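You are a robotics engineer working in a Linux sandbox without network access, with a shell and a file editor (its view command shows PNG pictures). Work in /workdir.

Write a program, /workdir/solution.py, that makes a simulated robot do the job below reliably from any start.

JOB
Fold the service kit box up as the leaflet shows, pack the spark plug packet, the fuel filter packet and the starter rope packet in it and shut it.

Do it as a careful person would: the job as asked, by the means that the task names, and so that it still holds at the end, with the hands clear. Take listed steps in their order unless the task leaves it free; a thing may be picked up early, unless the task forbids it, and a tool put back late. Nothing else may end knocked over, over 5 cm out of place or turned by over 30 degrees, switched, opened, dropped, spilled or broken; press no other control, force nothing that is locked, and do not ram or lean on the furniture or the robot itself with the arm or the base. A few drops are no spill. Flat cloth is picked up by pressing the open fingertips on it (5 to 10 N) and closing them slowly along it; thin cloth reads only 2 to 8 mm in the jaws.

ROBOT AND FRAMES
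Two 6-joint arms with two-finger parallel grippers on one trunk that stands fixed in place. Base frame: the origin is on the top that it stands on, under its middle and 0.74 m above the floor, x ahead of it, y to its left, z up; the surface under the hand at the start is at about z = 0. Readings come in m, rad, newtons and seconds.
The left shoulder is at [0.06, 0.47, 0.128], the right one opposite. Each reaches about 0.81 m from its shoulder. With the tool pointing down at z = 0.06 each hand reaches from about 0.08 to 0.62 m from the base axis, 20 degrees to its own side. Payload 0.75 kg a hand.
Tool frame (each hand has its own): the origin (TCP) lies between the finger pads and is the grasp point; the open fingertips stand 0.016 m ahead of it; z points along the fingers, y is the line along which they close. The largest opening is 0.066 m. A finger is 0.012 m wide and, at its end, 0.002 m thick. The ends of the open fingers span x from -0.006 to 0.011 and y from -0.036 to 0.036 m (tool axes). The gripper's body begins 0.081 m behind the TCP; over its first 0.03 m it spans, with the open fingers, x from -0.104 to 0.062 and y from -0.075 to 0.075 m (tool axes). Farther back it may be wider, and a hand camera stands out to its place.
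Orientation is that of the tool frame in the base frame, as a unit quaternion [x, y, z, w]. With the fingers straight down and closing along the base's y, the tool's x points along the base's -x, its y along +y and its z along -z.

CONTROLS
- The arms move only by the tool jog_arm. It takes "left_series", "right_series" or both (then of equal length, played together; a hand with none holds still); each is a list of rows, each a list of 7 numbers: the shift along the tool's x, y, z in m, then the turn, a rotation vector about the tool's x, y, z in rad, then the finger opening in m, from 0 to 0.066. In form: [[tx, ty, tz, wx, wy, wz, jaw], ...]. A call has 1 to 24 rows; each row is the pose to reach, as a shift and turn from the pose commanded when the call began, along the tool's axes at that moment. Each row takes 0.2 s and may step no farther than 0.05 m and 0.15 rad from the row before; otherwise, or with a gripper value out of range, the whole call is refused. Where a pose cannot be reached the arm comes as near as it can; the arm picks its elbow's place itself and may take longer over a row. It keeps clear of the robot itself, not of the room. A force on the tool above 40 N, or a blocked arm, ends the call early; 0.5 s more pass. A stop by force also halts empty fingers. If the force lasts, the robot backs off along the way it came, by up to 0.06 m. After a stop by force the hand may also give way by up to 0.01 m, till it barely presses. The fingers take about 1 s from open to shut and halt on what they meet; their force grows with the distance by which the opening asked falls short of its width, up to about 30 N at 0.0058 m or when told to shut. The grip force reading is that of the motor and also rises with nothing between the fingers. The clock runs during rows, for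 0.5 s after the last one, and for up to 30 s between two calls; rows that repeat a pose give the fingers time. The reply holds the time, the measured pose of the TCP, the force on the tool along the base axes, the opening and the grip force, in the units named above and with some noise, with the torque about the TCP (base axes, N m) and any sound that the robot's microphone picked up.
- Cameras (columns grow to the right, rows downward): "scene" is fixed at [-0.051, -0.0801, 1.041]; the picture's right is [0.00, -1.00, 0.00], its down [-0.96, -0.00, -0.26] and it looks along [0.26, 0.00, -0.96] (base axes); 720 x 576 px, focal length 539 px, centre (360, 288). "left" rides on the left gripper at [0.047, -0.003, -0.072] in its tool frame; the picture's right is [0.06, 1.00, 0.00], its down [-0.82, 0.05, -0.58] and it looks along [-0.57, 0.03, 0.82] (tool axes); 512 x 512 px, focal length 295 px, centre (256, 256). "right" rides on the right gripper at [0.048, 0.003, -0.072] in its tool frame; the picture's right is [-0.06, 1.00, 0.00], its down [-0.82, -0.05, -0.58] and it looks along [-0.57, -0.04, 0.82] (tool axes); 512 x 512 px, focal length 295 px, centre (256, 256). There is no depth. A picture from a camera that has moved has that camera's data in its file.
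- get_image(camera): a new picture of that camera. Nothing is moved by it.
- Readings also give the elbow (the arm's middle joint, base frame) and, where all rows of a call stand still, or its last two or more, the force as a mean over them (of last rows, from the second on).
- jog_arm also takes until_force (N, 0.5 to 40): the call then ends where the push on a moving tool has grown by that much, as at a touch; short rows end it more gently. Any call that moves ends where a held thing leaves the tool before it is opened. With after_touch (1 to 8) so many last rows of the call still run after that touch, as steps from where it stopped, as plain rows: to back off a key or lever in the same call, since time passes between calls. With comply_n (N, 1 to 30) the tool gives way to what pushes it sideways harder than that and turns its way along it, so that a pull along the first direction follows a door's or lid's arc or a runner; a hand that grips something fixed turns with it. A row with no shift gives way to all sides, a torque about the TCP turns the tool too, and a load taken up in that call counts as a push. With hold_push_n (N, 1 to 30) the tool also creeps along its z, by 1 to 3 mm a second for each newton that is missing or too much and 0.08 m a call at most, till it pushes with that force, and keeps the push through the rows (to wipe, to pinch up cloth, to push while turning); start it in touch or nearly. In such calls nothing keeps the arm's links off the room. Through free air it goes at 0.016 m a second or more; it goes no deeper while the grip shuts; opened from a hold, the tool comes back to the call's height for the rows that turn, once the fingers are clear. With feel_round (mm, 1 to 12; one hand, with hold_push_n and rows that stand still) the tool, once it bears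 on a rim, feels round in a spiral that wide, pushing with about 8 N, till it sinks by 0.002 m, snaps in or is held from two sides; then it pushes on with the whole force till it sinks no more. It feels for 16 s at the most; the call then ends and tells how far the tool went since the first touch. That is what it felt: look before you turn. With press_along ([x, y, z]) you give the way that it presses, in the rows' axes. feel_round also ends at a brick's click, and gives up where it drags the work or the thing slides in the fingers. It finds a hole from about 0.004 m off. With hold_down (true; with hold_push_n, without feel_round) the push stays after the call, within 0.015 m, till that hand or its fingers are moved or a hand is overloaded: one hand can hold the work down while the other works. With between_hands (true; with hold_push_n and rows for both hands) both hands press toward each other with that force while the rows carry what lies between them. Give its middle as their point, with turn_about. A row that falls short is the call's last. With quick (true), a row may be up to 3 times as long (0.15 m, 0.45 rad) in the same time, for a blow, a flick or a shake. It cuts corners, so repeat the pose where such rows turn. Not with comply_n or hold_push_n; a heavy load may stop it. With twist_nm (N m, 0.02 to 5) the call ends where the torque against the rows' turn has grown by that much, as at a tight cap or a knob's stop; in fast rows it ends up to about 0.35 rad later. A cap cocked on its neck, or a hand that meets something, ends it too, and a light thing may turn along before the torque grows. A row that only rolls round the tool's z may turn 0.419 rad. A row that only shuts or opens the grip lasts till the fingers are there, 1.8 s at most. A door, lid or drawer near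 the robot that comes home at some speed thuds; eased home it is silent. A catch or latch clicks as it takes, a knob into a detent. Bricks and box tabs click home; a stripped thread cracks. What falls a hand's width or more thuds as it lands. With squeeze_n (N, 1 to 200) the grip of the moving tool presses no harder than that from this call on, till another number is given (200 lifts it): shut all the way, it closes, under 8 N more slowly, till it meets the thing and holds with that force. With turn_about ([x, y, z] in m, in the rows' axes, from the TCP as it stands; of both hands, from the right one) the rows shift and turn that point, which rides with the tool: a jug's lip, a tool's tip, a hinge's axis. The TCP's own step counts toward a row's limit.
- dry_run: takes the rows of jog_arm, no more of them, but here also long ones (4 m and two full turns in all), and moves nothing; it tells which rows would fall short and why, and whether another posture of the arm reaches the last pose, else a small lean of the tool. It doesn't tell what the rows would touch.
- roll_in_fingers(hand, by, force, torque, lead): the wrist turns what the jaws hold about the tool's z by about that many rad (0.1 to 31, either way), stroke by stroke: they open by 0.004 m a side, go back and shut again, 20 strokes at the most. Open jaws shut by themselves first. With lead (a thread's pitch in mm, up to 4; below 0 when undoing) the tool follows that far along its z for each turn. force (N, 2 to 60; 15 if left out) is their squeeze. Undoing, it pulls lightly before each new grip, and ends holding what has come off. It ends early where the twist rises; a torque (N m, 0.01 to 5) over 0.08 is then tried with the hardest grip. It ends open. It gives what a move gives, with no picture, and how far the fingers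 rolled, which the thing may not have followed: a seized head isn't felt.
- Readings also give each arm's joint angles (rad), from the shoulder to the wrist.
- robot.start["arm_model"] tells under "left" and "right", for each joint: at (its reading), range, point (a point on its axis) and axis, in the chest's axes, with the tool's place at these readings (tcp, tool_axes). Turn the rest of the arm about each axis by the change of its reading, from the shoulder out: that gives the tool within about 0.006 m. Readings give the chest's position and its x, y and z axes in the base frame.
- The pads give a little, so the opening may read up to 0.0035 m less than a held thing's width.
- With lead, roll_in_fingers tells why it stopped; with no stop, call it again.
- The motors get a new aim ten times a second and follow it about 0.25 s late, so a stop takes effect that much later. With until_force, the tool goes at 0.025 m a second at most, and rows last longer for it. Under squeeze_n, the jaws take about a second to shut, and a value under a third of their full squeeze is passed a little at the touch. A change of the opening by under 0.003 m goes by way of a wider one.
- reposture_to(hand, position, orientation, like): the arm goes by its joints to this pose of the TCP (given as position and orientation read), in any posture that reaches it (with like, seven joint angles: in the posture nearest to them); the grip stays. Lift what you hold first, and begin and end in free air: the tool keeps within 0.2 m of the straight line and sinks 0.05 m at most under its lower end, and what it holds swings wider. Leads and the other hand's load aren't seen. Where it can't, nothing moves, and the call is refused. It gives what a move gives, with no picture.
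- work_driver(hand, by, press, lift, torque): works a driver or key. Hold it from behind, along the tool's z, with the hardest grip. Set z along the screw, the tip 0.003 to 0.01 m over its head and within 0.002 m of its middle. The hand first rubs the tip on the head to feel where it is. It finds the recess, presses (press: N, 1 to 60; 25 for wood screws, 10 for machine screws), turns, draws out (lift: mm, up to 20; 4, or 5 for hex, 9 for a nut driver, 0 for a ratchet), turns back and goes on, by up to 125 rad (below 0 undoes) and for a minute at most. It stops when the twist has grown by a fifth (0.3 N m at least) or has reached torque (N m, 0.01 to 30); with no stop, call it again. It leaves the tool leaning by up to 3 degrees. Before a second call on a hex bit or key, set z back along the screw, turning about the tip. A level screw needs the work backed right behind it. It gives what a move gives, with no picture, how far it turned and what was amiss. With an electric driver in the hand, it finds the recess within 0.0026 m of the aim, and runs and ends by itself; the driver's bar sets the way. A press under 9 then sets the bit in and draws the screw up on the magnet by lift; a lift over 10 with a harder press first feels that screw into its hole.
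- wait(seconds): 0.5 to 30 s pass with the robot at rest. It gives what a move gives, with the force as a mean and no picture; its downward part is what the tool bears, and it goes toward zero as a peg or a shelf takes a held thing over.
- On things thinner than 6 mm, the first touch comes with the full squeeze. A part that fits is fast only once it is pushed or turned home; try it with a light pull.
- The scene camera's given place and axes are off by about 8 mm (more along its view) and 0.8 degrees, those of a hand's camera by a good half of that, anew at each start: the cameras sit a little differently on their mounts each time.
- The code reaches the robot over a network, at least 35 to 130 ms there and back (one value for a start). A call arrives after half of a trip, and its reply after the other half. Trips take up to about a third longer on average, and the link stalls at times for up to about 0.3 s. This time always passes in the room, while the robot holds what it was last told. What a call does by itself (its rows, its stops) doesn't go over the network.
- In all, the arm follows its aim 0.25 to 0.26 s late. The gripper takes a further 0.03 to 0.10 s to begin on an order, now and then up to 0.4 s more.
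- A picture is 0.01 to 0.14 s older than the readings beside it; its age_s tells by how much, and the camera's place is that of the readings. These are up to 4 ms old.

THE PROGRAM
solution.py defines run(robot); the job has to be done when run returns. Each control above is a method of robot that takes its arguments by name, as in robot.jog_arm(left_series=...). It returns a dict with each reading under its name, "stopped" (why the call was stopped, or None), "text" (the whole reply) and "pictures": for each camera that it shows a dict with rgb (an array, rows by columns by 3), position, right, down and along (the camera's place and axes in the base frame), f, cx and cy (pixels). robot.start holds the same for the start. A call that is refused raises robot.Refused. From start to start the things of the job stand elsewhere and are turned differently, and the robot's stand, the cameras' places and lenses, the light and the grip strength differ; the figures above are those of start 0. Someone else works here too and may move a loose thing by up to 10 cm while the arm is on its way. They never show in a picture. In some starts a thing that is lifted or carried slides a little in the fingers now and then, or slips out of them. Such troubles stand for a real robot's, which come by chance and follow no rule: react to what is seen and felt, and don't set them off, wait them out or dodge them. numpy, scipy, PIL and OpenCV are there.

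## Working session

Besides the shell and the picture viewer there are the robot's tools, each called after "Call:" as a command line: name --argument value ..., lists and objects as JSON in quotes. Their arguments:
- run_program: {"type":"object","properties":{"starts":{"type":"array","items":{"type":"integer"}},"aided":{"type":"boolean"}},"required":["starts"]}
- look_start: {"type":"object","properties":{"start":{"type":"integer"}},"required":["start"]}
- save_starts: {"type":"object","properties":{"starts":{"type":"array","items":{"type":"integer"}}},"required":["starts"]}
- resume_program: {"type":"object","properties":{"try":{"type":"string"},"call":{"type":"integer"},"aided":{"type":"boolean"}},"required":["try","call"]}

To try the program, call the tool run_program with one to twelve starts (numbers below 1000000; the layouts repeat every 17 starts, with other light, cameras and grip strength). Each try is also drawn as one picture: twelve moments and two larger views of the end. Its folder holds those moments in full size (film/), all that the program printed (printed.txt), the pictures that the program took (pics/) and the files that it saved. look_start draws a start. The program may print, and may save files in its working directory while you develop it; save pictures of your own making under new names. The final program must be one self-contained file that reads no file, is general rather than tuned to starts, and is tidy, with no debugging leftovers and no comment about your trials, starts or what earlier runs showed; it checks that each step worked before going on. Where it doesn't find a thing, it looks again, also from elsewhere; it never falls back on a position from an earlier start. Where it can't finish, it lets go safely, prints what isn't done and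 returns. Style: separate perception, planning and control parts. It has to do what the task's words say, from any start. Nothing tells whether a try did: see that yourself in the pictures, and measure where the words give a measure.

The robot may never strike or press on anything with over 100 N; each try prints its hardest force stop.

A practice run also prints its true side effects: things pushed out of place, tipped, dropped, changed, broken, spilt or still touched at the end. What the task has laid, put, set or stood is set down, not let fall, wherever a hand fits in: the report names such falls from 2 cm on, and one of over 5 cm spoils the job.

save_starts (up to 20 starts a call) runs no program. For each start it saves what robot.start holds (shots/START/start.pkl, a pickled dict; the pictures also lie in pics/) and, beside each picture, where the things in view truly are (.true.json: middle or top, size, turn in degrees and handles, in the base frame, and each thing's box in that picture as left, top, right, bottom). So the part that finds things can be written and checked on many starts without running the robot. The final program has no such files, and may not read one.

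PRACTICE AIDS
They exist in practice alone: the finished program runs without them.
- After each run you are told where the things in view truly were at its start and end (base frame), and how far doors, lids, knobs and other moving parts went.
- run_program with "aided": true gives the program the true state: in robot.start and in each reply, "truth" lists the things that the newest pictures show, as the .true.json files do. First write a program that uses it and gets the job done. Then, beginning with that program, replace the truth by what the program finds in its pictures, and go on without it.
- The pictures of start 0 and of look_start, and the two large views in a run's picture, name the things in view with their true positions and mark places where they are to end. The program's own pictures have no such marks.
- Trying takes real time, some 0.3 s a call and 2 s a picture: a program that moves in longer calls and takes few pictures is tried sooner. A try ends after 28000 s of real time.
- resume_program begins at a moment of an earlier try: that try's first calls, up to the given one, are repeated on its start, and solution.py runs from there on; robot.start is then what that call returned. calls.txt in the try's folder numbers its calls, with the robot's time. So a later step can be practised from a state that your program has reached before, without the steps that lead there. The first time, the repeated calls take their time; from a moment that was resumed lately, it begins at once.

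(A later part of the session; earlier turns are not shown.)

```bash
cd /workdir; wc -l src/*.py dev/d.py; cat solution.py; cat build.sh
```

```text
   420 src/10_geometry.py
   388 src/20_perception.py
   137 src/25_things.py
   390 src/30_strokes.py
   359 src/40_planner.py
   201 src/50_servo.py
   597 src/60_job.py
    83 dev/d.py
  2575 total
import sys; sys.path.insert(0,'/workdir/dev')
from d import *
def run(robot): go(robot)
#!/bin/bash
cd /workdir; cat src/[0-9]*.py > dev/core.py
```

```bash
cd /workdir; cat src/60_job.py
```

```text
# ======================================================================================
# Control: moving about and looking
# ======================================================================================


class Mover:
    """Moves the hands about the room."""

    def __init__(self, robot):
        self.estimator, self.room = Estimator(), Room()
        self.servo, self.planner = Servo(robot, self.estimator), Planner(self.room, self.estimator)
        self.held = None            # the hand that presses the carton down, and its pose on the carton
        self.packed = {}            # the packets in the carton, placed in its frame

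    @property
    def carton(self):
        return self.estimator.carton

    @property
    def place(self):
        return table_place(self.carton)

    @property
    def angles(self):
        return self.estimator.angles

    def holding(self, hand):
        return bool(self.held) and self.held[0] == hand

    def obstacles(self, arms=()):
        """Balls for the carton, what is in it, and these arms."""
        return np.vstack([carton_balls(self.angles, table=self.carton)] + [packet_balls(packet, self.carton) for packet in self.packed.values()]
                         + [arm_balls(hand, self.servo.joints(hand), self.servo.arms[hand].jaw) for hand in arms])

    def go(self, hand, point, load=0.0, may_park=True):
        """Take a hand through free air to a waypoint; the other hand makes room if it has to."""
        def way():
            return self.planner.transit(hand, self.servo.joints(hand), goal, (self.servo.arms[hand].jaw, point.jaw), self.obstacles([other]), load)

        goal, other = solve_joints(hand, point.pose), OTHER[hand]
        self.servo.synchronise(hand)
        may_park = may_park and not self.holding(other)
        if may_park and gap_between(arm_balls(hand, goal, JAW_OPEN), arm_balls(other, self.servo.joints(other), JAW_OPEN)) < 0.04:
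            self.park(other)
        rows = way()
        if rows is None and may_park:
            self.park(other)
            rows = way()
        if rows is None:
            raise NoWay("the %s hand has no free way" % hand)
        self.servo.follow({hand: [(q, point.jaw, NO_FORCE) for q in rows]}, free=not load)

    def park(self, hand):
        if self.holding(hand):
            self.let_go()
        if np.abs(self.servo.tool(hand) - Planner.PARKED[hand]).max() > 0.08:
            self.go(hand, Waypoint(Planner.PARKED[hand], JAW_OPEN), may_park=False)

    def play(self, hand, waypoints, step=0.01, **options):
        """Follow waypoints given in the carton's frame."""
        braced = self.holding(OTHER[hand]) and options.get("onward", False)
        self.servo.move(hand, placed(self.carton, waypoints), step, 0.14, braced=braced, **options)

    def let_go(self):
        if self.held:
            hand, self.held = self.held[0], None
            here = self.servo.tool(hand)
            self.servo.move(hand, [(here, None), (raised(here, 0.004), None), (withdrawn(raised(here, 0.004), HOVER), None)], 0.012)

    def back_off(self, hand):
        """Ease the fingers open and draw them out of whatever they are at."""
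        self.servo.carrying, jaw = False, min(self.servo.arms[hand].jaw + 0.014, JAW_OPEN)
        for distance, height in ((0.0, 0.0), (0.03, 0.005), (0.0, 0.045)):
            with contextlib.suppress(Trouble):
                self.servo.move(hand, [(withdrawn(raised(self.servo.tool(hand), height), distance), jaw)], 0.01, squeeze_n=200)


class Observer(Mover):
    """Keeps the estimates of the carton and the other things true to the pictures."""

    SURVEY = [(0.16, 0.34), (0.16, 0.08), (0.42, 0.46), (0.42, 0.16), (0.62, 0.2), (0.32, -0.1), (0.62, 0.45), (0.2, -0.3), (0.1, 0.12)]

    def __init__(self, robot):
        super().__init__(robot)
        self.views = {camera: self.servo.view(camera, picture) for camera, picture in robot.start["pictures"].items()}
        self.calibrated = False

    def see(self, camera):
        self.views[camera] = self.servo.view(camera)
        return self.views[camera]

    def look(self, camera, scans=None):
        """Refine the carton's estimate by a new picture; gives the fit, or None if the picture does not bear the estimate out."""
        fit = self.estimator.fit_carton(self.see(camera), scans)
        if fit.good:
            self.estimator.accept(fit)
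        self.note_packets(self.views[camera])
        return fit if fit.good else None

    def look_at(self, point, distance, tried, hands=HANDS, panels=()):
        """Point a free hand's camera at point, otherwise than from the poses tried, and so that the folds of these panels
        show well; gives that hand."""
        options = []
        for hand, stretch in itertools.product(hands, (1, 1.5)):
            if self.holding(hand):
                continue
            poses, costs = self.planner.viewpoints(hand, point, distance * stretch, self.obstacles(self.held[:1] if self.held else ()))
            costs = costs + stretch + 0.25 * np.abs(solve_joints(hand, poses) - self.servo.joints(hand)).max(-1)
            for before in tried:
                costs += 2.5 * np.exp(-((poses - before) ** 2).sum((1, 2)) / 1.5)
            options += [(costs[k] - sum(np.log(self.estimator.sensitivity(self.views[hand], poses[k], name) + 100) for name in panels)
                         / max(len(panels), 1), hand, poses[k]) for k in np.argsort(costs)[:30]]
        for _, hand, T in sorted(options, key=lambda option: option[0])[:4]:
            with contextlib.suppress(NoWay):
                self.go(hand, Waypoint(T, JAW_OPEN))
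                tried.append(T)
                return hand
        if not self.held:
            raise Trouble("no hand can look there")
        self.let_go()
        return self.look_at(point, distance, tried, hands, panels)

    # ---- the carton ----

    def find_carton(self, spread=(0.13, 0.13, 50 * DEG)):
        """Seek the carton round about its last place, first from afar."""
        place, tried = self.place, []
        for attempt in range(6):
            camera = self.look_at(np.r_[place[:2], 0], 0.2, tried) if attempt else "scene"
            if self.look(camera):
                return
            fit = seek_carton(self.estimator, self.views[camera], place - spread, place + spread)
            if fit.good and fit.matched > 80:
                self.estimator.accept(fit)
                return
        raise Trouble("the carton is nowhere to be seen")

    def measure(self, scans):
        """Find the folds of panels that may lie anywhere in their ranges; tells whether all of them showed."""
        tried = []
        for name in scans:
            self.estimator.expect_folds(folded(name, fold_of(self.angles, name)), 0.15)
        for attempt in range(4):
            middles = [transform(panel_pose(self.angles, name), lifted(PANELS[name].outline.mean(0), 0.0)) for name in scans]
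            fit = self.look(self.look_at(transform(self.carton, np.mean(middles, 0)), 0.11, tried, panels=scans), scans)
            if fit:
                scans = {name: limits for name, limits in scans.items() if name in fit.unseen or self.estimator.doubt(name) > 2 * DEG}
            elif attempt:
                with contextlib.suppress(Trouble):
                    self.find_carton()
            else:
                self.estimator.loosen(0.012, 0.1)
            if not scans:
                return True
        return False

    # ---- the other things ----

    def note_packets(self, view):
        """Take over from a picture the packets that it shows better than before, or elsewhere; gives what it shows."""
        found = find_packets(view, self.estimator.eye(view)) if self.calibrated and not self.servo.carrying else {}
        for name, packet in found.items():
            known = self.packet(name)
            if known is None or packet.doubt < ROUGH and (packet.doubt < known.doubt + 0.001
                                                          or np.linalg.norm((packet.place - known.place)[:2]) > 0.02 + 3 * packet.doubt):
                self.put_on_record(name, packet)
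        return found

    def packet(self, name):
        """A packet as placed in the base frame, or None."""
        if name in self.packed:
            return self.packed[name]._replace(place=table_place(self.carton @ table_pose(*self.packed[name].place)))
        return self.room.packets.get(name)

    def put_on_record(self, name, packet):
        self.forget(name)
        local = table_place(inverse(self.carton) @ table_pose(*packet.place))
        if abs(local[0]) < HALF_WIDTH and abs(local[1]) < HALF_DEPTH and self.angles["inner wall"] > 60 * DEG:
            self.packed[name] = packet._replace(place=local)
        else:
            self.room.packets[name] = packet

    def forget(self, name):
        self.packed.pop(name, None)
        self.room.packets.pop(name, None)

    def sight_packet(self, name):
        """Look at a packet from nearby, seeking it all over the table if need be."""
        spots, tried = [np.array(spot) for spot in self.SURVEY], []
        self.note_packets(self.see("scene"))
        for _ in range(len(spots) + 8):
            known = self.packet(name)
            if known is None and not spots:
                break
            with contextlib.suppress(Trouble):
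                hand = self.look_at(np.r_[known.place[:2] if known else spots.pop(0), 0.01], 0.12 if known else 0.2, tried if known else [])
                seen = self.note_packets(self.see(hand)).get(name)
                if seen and seen.doubt < 0.008:
                    self.put_on_record(name, seen)
                    return
                if seen:
                    self.put_on_record(name, seen)
                elif known and len(tried) % 2 == 0:
                    self.forget(name)
                    spots.insert(0, known.place[:2])
        raise Trouble("the %s packet is nowhere to be seen" % name)

    # ---- at the start ----

    def get_bearings(self):
        """Find everything, and learn from the flat blank how the arms and cameras are out of true."""
        views = list(self.views.values())
        for hand in HANDS:
            self.servo.synchronise(hand)
            self.servo.move(hand, [(Planner.PARKED[hand], JAW_OPEN)], 0.035, free=True)
        views.append(self.see("scene"))
        self.room.leaflet = find_leaflet(self.estimator, views)
        self.estimator.place_carton((0.22, -0.08, 0), 0.02, 0.1)
        self.find_carton((0.24, 0.34, np.pi))
        for hand in HANDS:
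            views += self._calibrate(hand)
        self.calibrated = True
        self.room.leaflet = find_leaflet(self.estimator, views)
        for spot in self.SURVEY[:4]:
            with contextlib.suppress(Trouble):
                views.append(self.see(self.look_at(np.r_[spot, 0], 0.2, [])))
        trinkets = []
        for view in views[3:]:
            self.note_packets(view)
            trinkets += find_trinkets(view, self.estimator.eye(view))
        for name in PACKETS:
            if self.packet(name) is None:
                self.sight_packet(name)
        for place in trinkets[::-1]:
            if all(np.linalg.norm(place - other) > gap for other, gap in
                   [(self.packet("spark plug").place[:2], 0.06)] + [(other, 0.025) for other in self.room.trinkets]):
                self.room.trinkets.append(place)

    def _calibrate(self, hand):
        views, tried, mounted = [], [], False
        spots = [transform(self.carton, [x, y, 0]) for x, y in ((-0.07, 0), (0.07, 0), (0, -0.08), (0, 0.13))]
        spots = sorted(spots, key=lambda spot: np.linalg.norm(spot - SHOULDER[hand]))
        for attempt in range(8):
            with contextlib.suppress(Trouble):
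                view = self.see(self.look_at(spots[attempt % 2], (0.17, 0.12)[len(views) > 1], tried, [hand]))
                fingers = self.estimator.fit_fingers(view)
                if not mounted and fingers.share > 0.8:
                    self.estimator.accept(fingers)
                    mounted = True
                fit = self.estimator.fit_carton(view)
                if fit.good and fit.share > 0.7:
                    self.estimator.accept(fit)
                    views.append(view)
                else:
                    self.find_carton()
            if mounted and len(views) >= 4:
                break
        self.park(hand)
        if len(views) < 2:
            raise Trouble("the %s camera does not show the carton" % hand)
        return views


# ======================================================================================
# Control: the job
# ======================================================================================


class Worker(Observer):
    """Does single steps on the carton and the packets."""

    def hover(self, hand, point):
        """Take a hand to a waypoint over the carton, and see that the carton is still there."""
        before = self.place
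        self.go(hand, placed(self.carton, [point])[0])
        self.estimator.loosen(0.002, 0.015, 0.01)
        sure = self.look(hand)
        if not sure:
            self.find_carton()
        if Planner.effort(Planner.moves(before, self.place)) > 0.018:
            raise Moved("the carton has moved")
        if not sure:
            self.go(hand, placed(self.carton, [point])[0])

    def miss(self, hand, point):
        """How far the tool is from a waypoint, along the carton's axes."""
        return transform(inverse(self.carton) @ self.servo.tool(hand), TIP) - transform(point.pose, TIP)

    @contextlib.contextmanager
    def touching(self, hand):
        try:
            yield
        except Trouble:
            self.back_off(hand)
            raise

    # ---- holding the carton down ----

    def press(self, hand, point):
        """Touch down lightly, then press from the height that was felt; gives the waypoint at that height."""
        self.play(hand, [Waypoint(raised(point.pose, 0.007), point.jaw), Waypoint(point.pose, point.jaw),
                         Waypoint(point.pose, point.jaw, -5 * EZ)], 0.006)
        felt = self.miss(hand, point)[2]
        if abs(felt) > 0.006:
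            raise Trouble("the %s hand did not come down on the card" % hand)
        point = point._replace(pose=raised(point.pose, felt))
        self.play(hand, [point._replace(force=-5 * EZ), point], onward=True)
        return point

    def hold(self, hand, T):
        self.hover(hand, Waypoint(raised(T, HOVER), 0.045))
        with self.touching(hand):
            self.play(hand, [Waypoint(raised(T, 0.014), 0.0)], free=True)
            self.press(hand, Waypoint(T, 0.0, bracing(NO_FORCE)))
        self.held = hand, T

    # ---- strokes ----

    def take_stance(self, stance):
        hand = stance.hand
        if not (self.holding(OTHER[hand]) and np.allclose(self.held[1], stance.hold) and self.servo.arms[OTHER[hand]].exact):
            self.let_go()
            self.park(hand)
            self.hold(OTHER[hand], stance.hold)
        self.hover(hand, stance.stroke.legs["hover"][0])

    def perform(self, step, stance):
        """Play the stroke, and measure what has come of it."""
        try:
            with self.touching(stance.hand):
                getattr(self, "_" + step.kind)(stance.hand, stance.stroke.legs)
            self.estimator.expect_folds({name: angle for name, angle in step.shapes[-1].items() if angle != step.shapes[0][name]}, 0.06)
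        finally:
            self.estimator.loosen(0.005, 0.04, 0.03)
            if step.kind == "shut":
                self.let_go()
                self.measure_lid()
            else:
                self.measure(scans_after(step))

    def measure_lid(self):
        """The lid is either down, or it has sprung open along with the back wall."""
        self.estimator.expect_folds({"back wall": 90 * DEG, "lid": 90 * DEG, "flap": 88 * DEG}, 0.04)
        if not self.measure({"lid": (65 * DEG, 100 * DEG)}):
            self.estimator.expect_folds({"back wall": 45 * DEG, "lid": 35 * DEG, "flap": 55 * DEG}, 0.1)
            self.measure({"back wall": (20 * DEG, 95 * DEG), "lid": (-3 * DEG, 80 * DEG), "flap": (-30 * DEG, 110 * DEG)})

    def _lift(self, hand, legs):
        self.play(hand, legs["hover"] + legs["reach"][:1])
        self.play(hand, legs["reach"][1:], 0.003, onward=True)
        self.play(hand, legs["work"], onward=True)
        self.play(hand, legs["leave"], onward=True)

    def _fold(self, hand, legs):
        self.play(hand, legs["reach"])
        self.play(hand, legs["work"], 0.006, onward=True)
        self.play(hand, legs["back"] + legs["leave"], onward=True)

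    def _pinch(self, hand, legs):
        self.play(hand, legs["reach"])
        if np.linalg.norm(self.miss(hand, legs["reach"][-1])) > 0.009:
            raise Trouble("the fingers did not get round the card")
        self.servo.grip(hand, 0.0, squeeze_n=12)
        self.play(hand, legs["work"])
        self.play(hand, legs["back"], onward=True)
        self.play(hand, legs["leave"], squeeze_n=200)

    def _roll(self, hand, legs):
        self.play(hand, legs["reach"])
        self.play(hand, legs["work"], 0.004, onward=True)
        self.servo.grip(hand, 0.0)
        here = inverse(self.carton) @ self.servo.tool(hand)
        self.play(hand, [point._replace(pose=here) for point in legs["tuck"]], onward=True)
        self.play(hand, legs["leave"], onward=True)

    def _latch(self, hand, legs):
        self.play(hand, legs["reach"], 0.008)
        self.play(hand, legs["work"], onward=True)
        self.play(hand, legs["leave"], onward=True)

    def _shut(self, hand, legs):
        self.play(hand, legs["reach"])
        self.play(hand, legs["work"], onward=True)
        self.play(hand, legs["tuck"], 0.005, onward=True)
        if self.miss(hand, legs["tuck"][-1])[2] > 0.0045:
            raise Trouble("the flap has come down on the front wall")
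        self.play(hand, legs["home"], 0.005, onward=True)
        self.play(hand, legs["leave"], onward=True)

    # ---- sliding the carton ----

    def slide(self, goal):
        """Slide the carton to the planner's place number goal, in legs with a look after each."""
        self.let_go()
        for _ in range(16):
            here = self.place
            route = self.planner.route(self.angles, here, goal)
            efforts = np.r_[0, np.cumsum(self.planner.effort(np.diff(route, axis=0)))]
            if efforts[-1] < 0.016:
                return
            room = self.planner.carton_clearance(self.angles, route[efforts < 0.2]).min()
            hand, handle, count = self.planner.slide_grip(self.angles, route[efforts < np.interp(room, [0.01, 0.05], [0.11, 0.22])])
            if hand is None:
                raise Trouble("no hand can slide the carton")
            self.park(OTHER[hand])
            with contextlib.suppress(Moved):
                self.hover(hand, handle.hover)
                try:
                    with self.touching(hand):
                        self._drag(hand, handle, route[:count] + np.outer(np.linspace(1, 0, count), Planner.moves(here, self.place)))
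                finally:
                    if not self.look(hand):
                        self.find_carton()

    def _drag(self, hand, handle, route):
        grip = handle.grip
        if handle.pinch:
            self.play(hand, [grip])
            self.servo.grip(hand, 0.0)
            carried = Waypoint(raised(grip.pose, 0.002), 0.0)
        else:
            carried = self.press(hand, grip)
        try:
            self.servo.move(hand, [placed(T, [carried])[0] for T in table_pose(*route.T)], 0.014, 0.1, onward=True)
        finally:
            self.estimator.place_carton(table_place(self.servo.tool(hand) @ inverse(grip.pose)), 0.008, 0.06)
        self.play(hand, [Waypoint(grip.pose, grip.jaw), handle.hover], 0.012)

    # ---- carrying packets ----

    def carry(self, name, goals, costs):
        """Take a packet to one of the goals (poses), or part of the way there."""
        self.let_go()
        if self.packet(name) is None or self.packet(name).doubt > 0.02:
            self.sight_packet(name)
        for _ in range(5):
            packet = self.packet(name)
            self.forget(name)
            plan = self.planner.carry(packet, goals, costs, self.obstacles())
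            self.put_on_record(name, packet)
            if plan is None:
                raise Trouble("no hand can carry the %s packet" % name)
            hand, grasp, width, goal = plan
            self.park(OTHER[hand])
            self.go(hand, Waypoint(withdrawn(table_pose(*packet.place) @ grasp, 0.07), JAW_OPEN))
            seen = self.note_packets(self.see(hand)).get(name)
            if not seen or seen.doubt > 0.008:
                self.sight_packet(name)
                if np.linalg.norm((self.packet(name).place - packet.place)[:2]) > 0.004:
                    continue
                seen = self.packet(name)
                self.go(hand, Waypoint(withdrawn(table_pose(*packet.place) @ grasp, 0.07), JAW_OPEN))
            turn = wrap(2 * (seen.place[2] - packet.place[2])) / 2
            self.put_on_record(name, seen)
            if np.linalg.norm((seen.place - packet.place)[:2]) < 0.015 and abs(turn) < 12 * DEG and seen.size == packet.size:
                start = raised(table_pose(*seen.place[:2], packet.place[2] + turn), CARD * (name in self.packed))
                return self._transfer(name, hand, start @ grasp, goal @ grasp, width, packet._replace(place=table_place(goal), doubt=0.01))
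        raise Trouble("the %s packet does not lie still" % name)

    def _transfer(self, name, hand, start, goal, width, arrived):
        wide, narrow = (min(width + extra, JAW_OPEN) for extra in (0.02, 0.008))
        heights = [0.07 if gap_between(balls_of(T[None, :3, 3], 0.06), self.obstacles()) < 0 else 0.03 for T in (start, goal)]
        self.forget(name)
        with self.touching(hand):
            self.servo.move(hand, [(withdrawn(start, 0.035), wide), (withdrawn(start, 0.008), wide), (start, wide)], 0.009)
            self.servo.grip(hand, 0.0, squeeze_n=18)
            if abs(self.servo.arms[hand].jaw - width - 0.001) > 0.007:
                raise Trouble("the fingers have missed the %s packet" % name)
            self.servo.carrying = True
            self.servo.move(hand, [(raised(start, heights[0]), 0.0)], 0.012)
            try:
                self.go(hand, Waypoint(raised(goal, heights[1]), 0.0), load=arrived.size[0] / 2 - 0.01)
            except NoWay:
                goal, arrived = start, arrived._replace(doubt=ROUGH)
            self.servo.move(hand, [(raised(goal, 0.012), 0.0)], 0.01)
            self.servo.move(hand, [(goal, 0.0), (goal, 0.0, -4 * EZ), (goal, 0.0, -4 * EZ)], 0.004, onward=True)
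            if self.servo.arms[hand].jaw < width - 0.008:
                raise Trouble("the %s packet has slipped out" % name)
            self.servo.carrying, here = False, self.servo.tool(hand)
            self.servo.move(hand, [(here, narrow)] * 3 + [(raised(here, 0.07), narrow), (raised(here, 0.08), JAW_OPEN)], 0.012, squeeze_n=200)
        self.put_on_record(name, arrived)
        seen = self.note_packets(self.see(hand)).get(name)
        if not seen or seen.doubt > 0.008:
            self.sight_packet(name)


class Job(Worker):
    """Decides from what is seen which step is due, till the box is shut."""

    ASIDE = 0.37        # beyond this y, a packet is out of the way of the folding
    PARKING = table_pose(*np.array(list(itertools.product((0.33, 0.42, 0.5), (0.44, 0.53), np.arange(12) * np.pi / 6))).T)

    def __init__(self, robot):
        super().__init__(robot)
        self.tries, self.shunned, self.done = Counter(), [], False

    @property
    def latched(self):
        return self.servo.clicks >= 2

    def work(self):
        self.get_bearings()
        troubles = 0
        while not self.done:
            try:
                self.next_step()
            except Trouble as trouble:
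                troubles += 1
                print("Trying again, as %s." % trouble)
                if troubles > 30:
                    raise
                self.let_go()

    def attempt(self, what, limit):
        self.tries[what] += 1
        if self.tries[what] > limit:
            raise Stuck("%s has been tried too often" % what[1])

    def next_step(self):
        moves = [] if self.packed else next_moves(self.angles, self.tries, self.latched)
        astray = [name for name in PACKETS if name not in self.packed and (self.packet(name) is None or self.packet(name).place[1] < self.ASIDE)]
        unpacked = [name for name in PACKETS if name not in self.packed or not in_carton(self.packed[name])]
        if self.angles["lid"] > 84 * DEG:
            self.done = True
        elif moves and astray:
            name = min(astray, key=lambda name: self.tries["aside", name])
            self.attempt(("aside", name), 8)
            self.carry(name, self.PARKING, 0.5 * np.linalg.norm(self.PARKING[:, :2, 3] - [0.33, 0.44], axis=1))
        elif moves:
            self.fold(moves)
        elif unpacked:
            self.attempt(("pack", unpacked[0]), 8)
            self.estimator.loosen(0.002, 0.015)
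            self.find_carton()
            goals, costs = slots(unpacked[0])
            self.carry(unpacked[0], self.carton @ goals, costs)
        else:
            self.fold([(shut_step, "lid")])

    def fold(self, moves):
        """Make the move that goes best from here, or slide the carton to where some do."""
        options = [(Choices(maker(self.angles, name)), (maker, name)) for maker, name in moves]
        arrived = self.shunned and Planner.effort(Planner.moves(self.shunned[-1], self.place)) < 0.03
        stances = [self.planner.stance(choices, self.carton, self.held, self.tries[move]) for choices, move in options]
        stance, (choices, move) = max(zip(stances, options), key=lambda pair: pair[0].score + 0.3 * (pair[1][1][0] is fold_step))
        if stance.score > (0.2 if arrived else 0.4):
            self.take_stance(stance)
            self.attempt(move, 7)
            self.shunned = self.shunned[-1:]
            self.perform(choices.step, stance)
            return
        self.attempt(("slide", "sliding the carton"), 24)
        self.let_go()
        for enough in (0.4, 0.2):
            goal = self.planner.best_place(self.angles, self.place, self.agenda(options), self.shunned + [self.place], enough)
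            if goal is not None:
                self.shunned.append(self.planner.places[goal])
                return self.slide(goal)
        self.shunned.append(self.place)
        raise Trouble("no place suits the next step")

    def agenda(self, options):
        """The groups of tasks that are due, as far ahead as is worth planning for."""
        angles, tries, latched = self.angles, Counter(self.tries), self.latched
        for _ in range(3):
            tasks = [[choices] + ([Choices(fold_step(choices.step.shapes[-1], name))] if maker is lift_step else [])
                     for choices, (maker, name) in options]
            yield tasks
            before, kind = angles, options[0][0].step.kind
            for task in tasks:
                angles = {**angles, **{name: angle for name, angle in task[-1].step.shapes[-1].items() if angle != before[name]}}
            if kind == "shut":
                return
            latched = latched or kind in ("roll", "latch")
            options = [(Choices(maker(angles, name)), (maker, name)) for maker, name in next_moves(angles, tries, latched) or [(shut_step, "lid")]]

    def clear_away(self):
        with contextlib.suppress(Trouble):
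            self.let_go()
        for hand in HANDS + HANDS:
            with contextlib.suppress(Trouble):
                self.park(hand)

    def undone(self):
        folding = not self.packed and next_moves(self.angles, self.tries, self.latched)
        return ", ".join(["folding the box up"] * bool(folding) + ["packing the %s packet" % name for name in PACKETS if name not in self.packed]
                         + ["shutting the box"] * (not self.done))


def run(robot):
    job = Job(robot)
    try:
        job.work()
    except (Trouble, Stuck) as trouble:
        print("Giving up, as %s." % trouble)
    job.clear_away()
    print("Not done: %s." % job.undone() if job.undone() else "The box is folded, packed and shut.")
```

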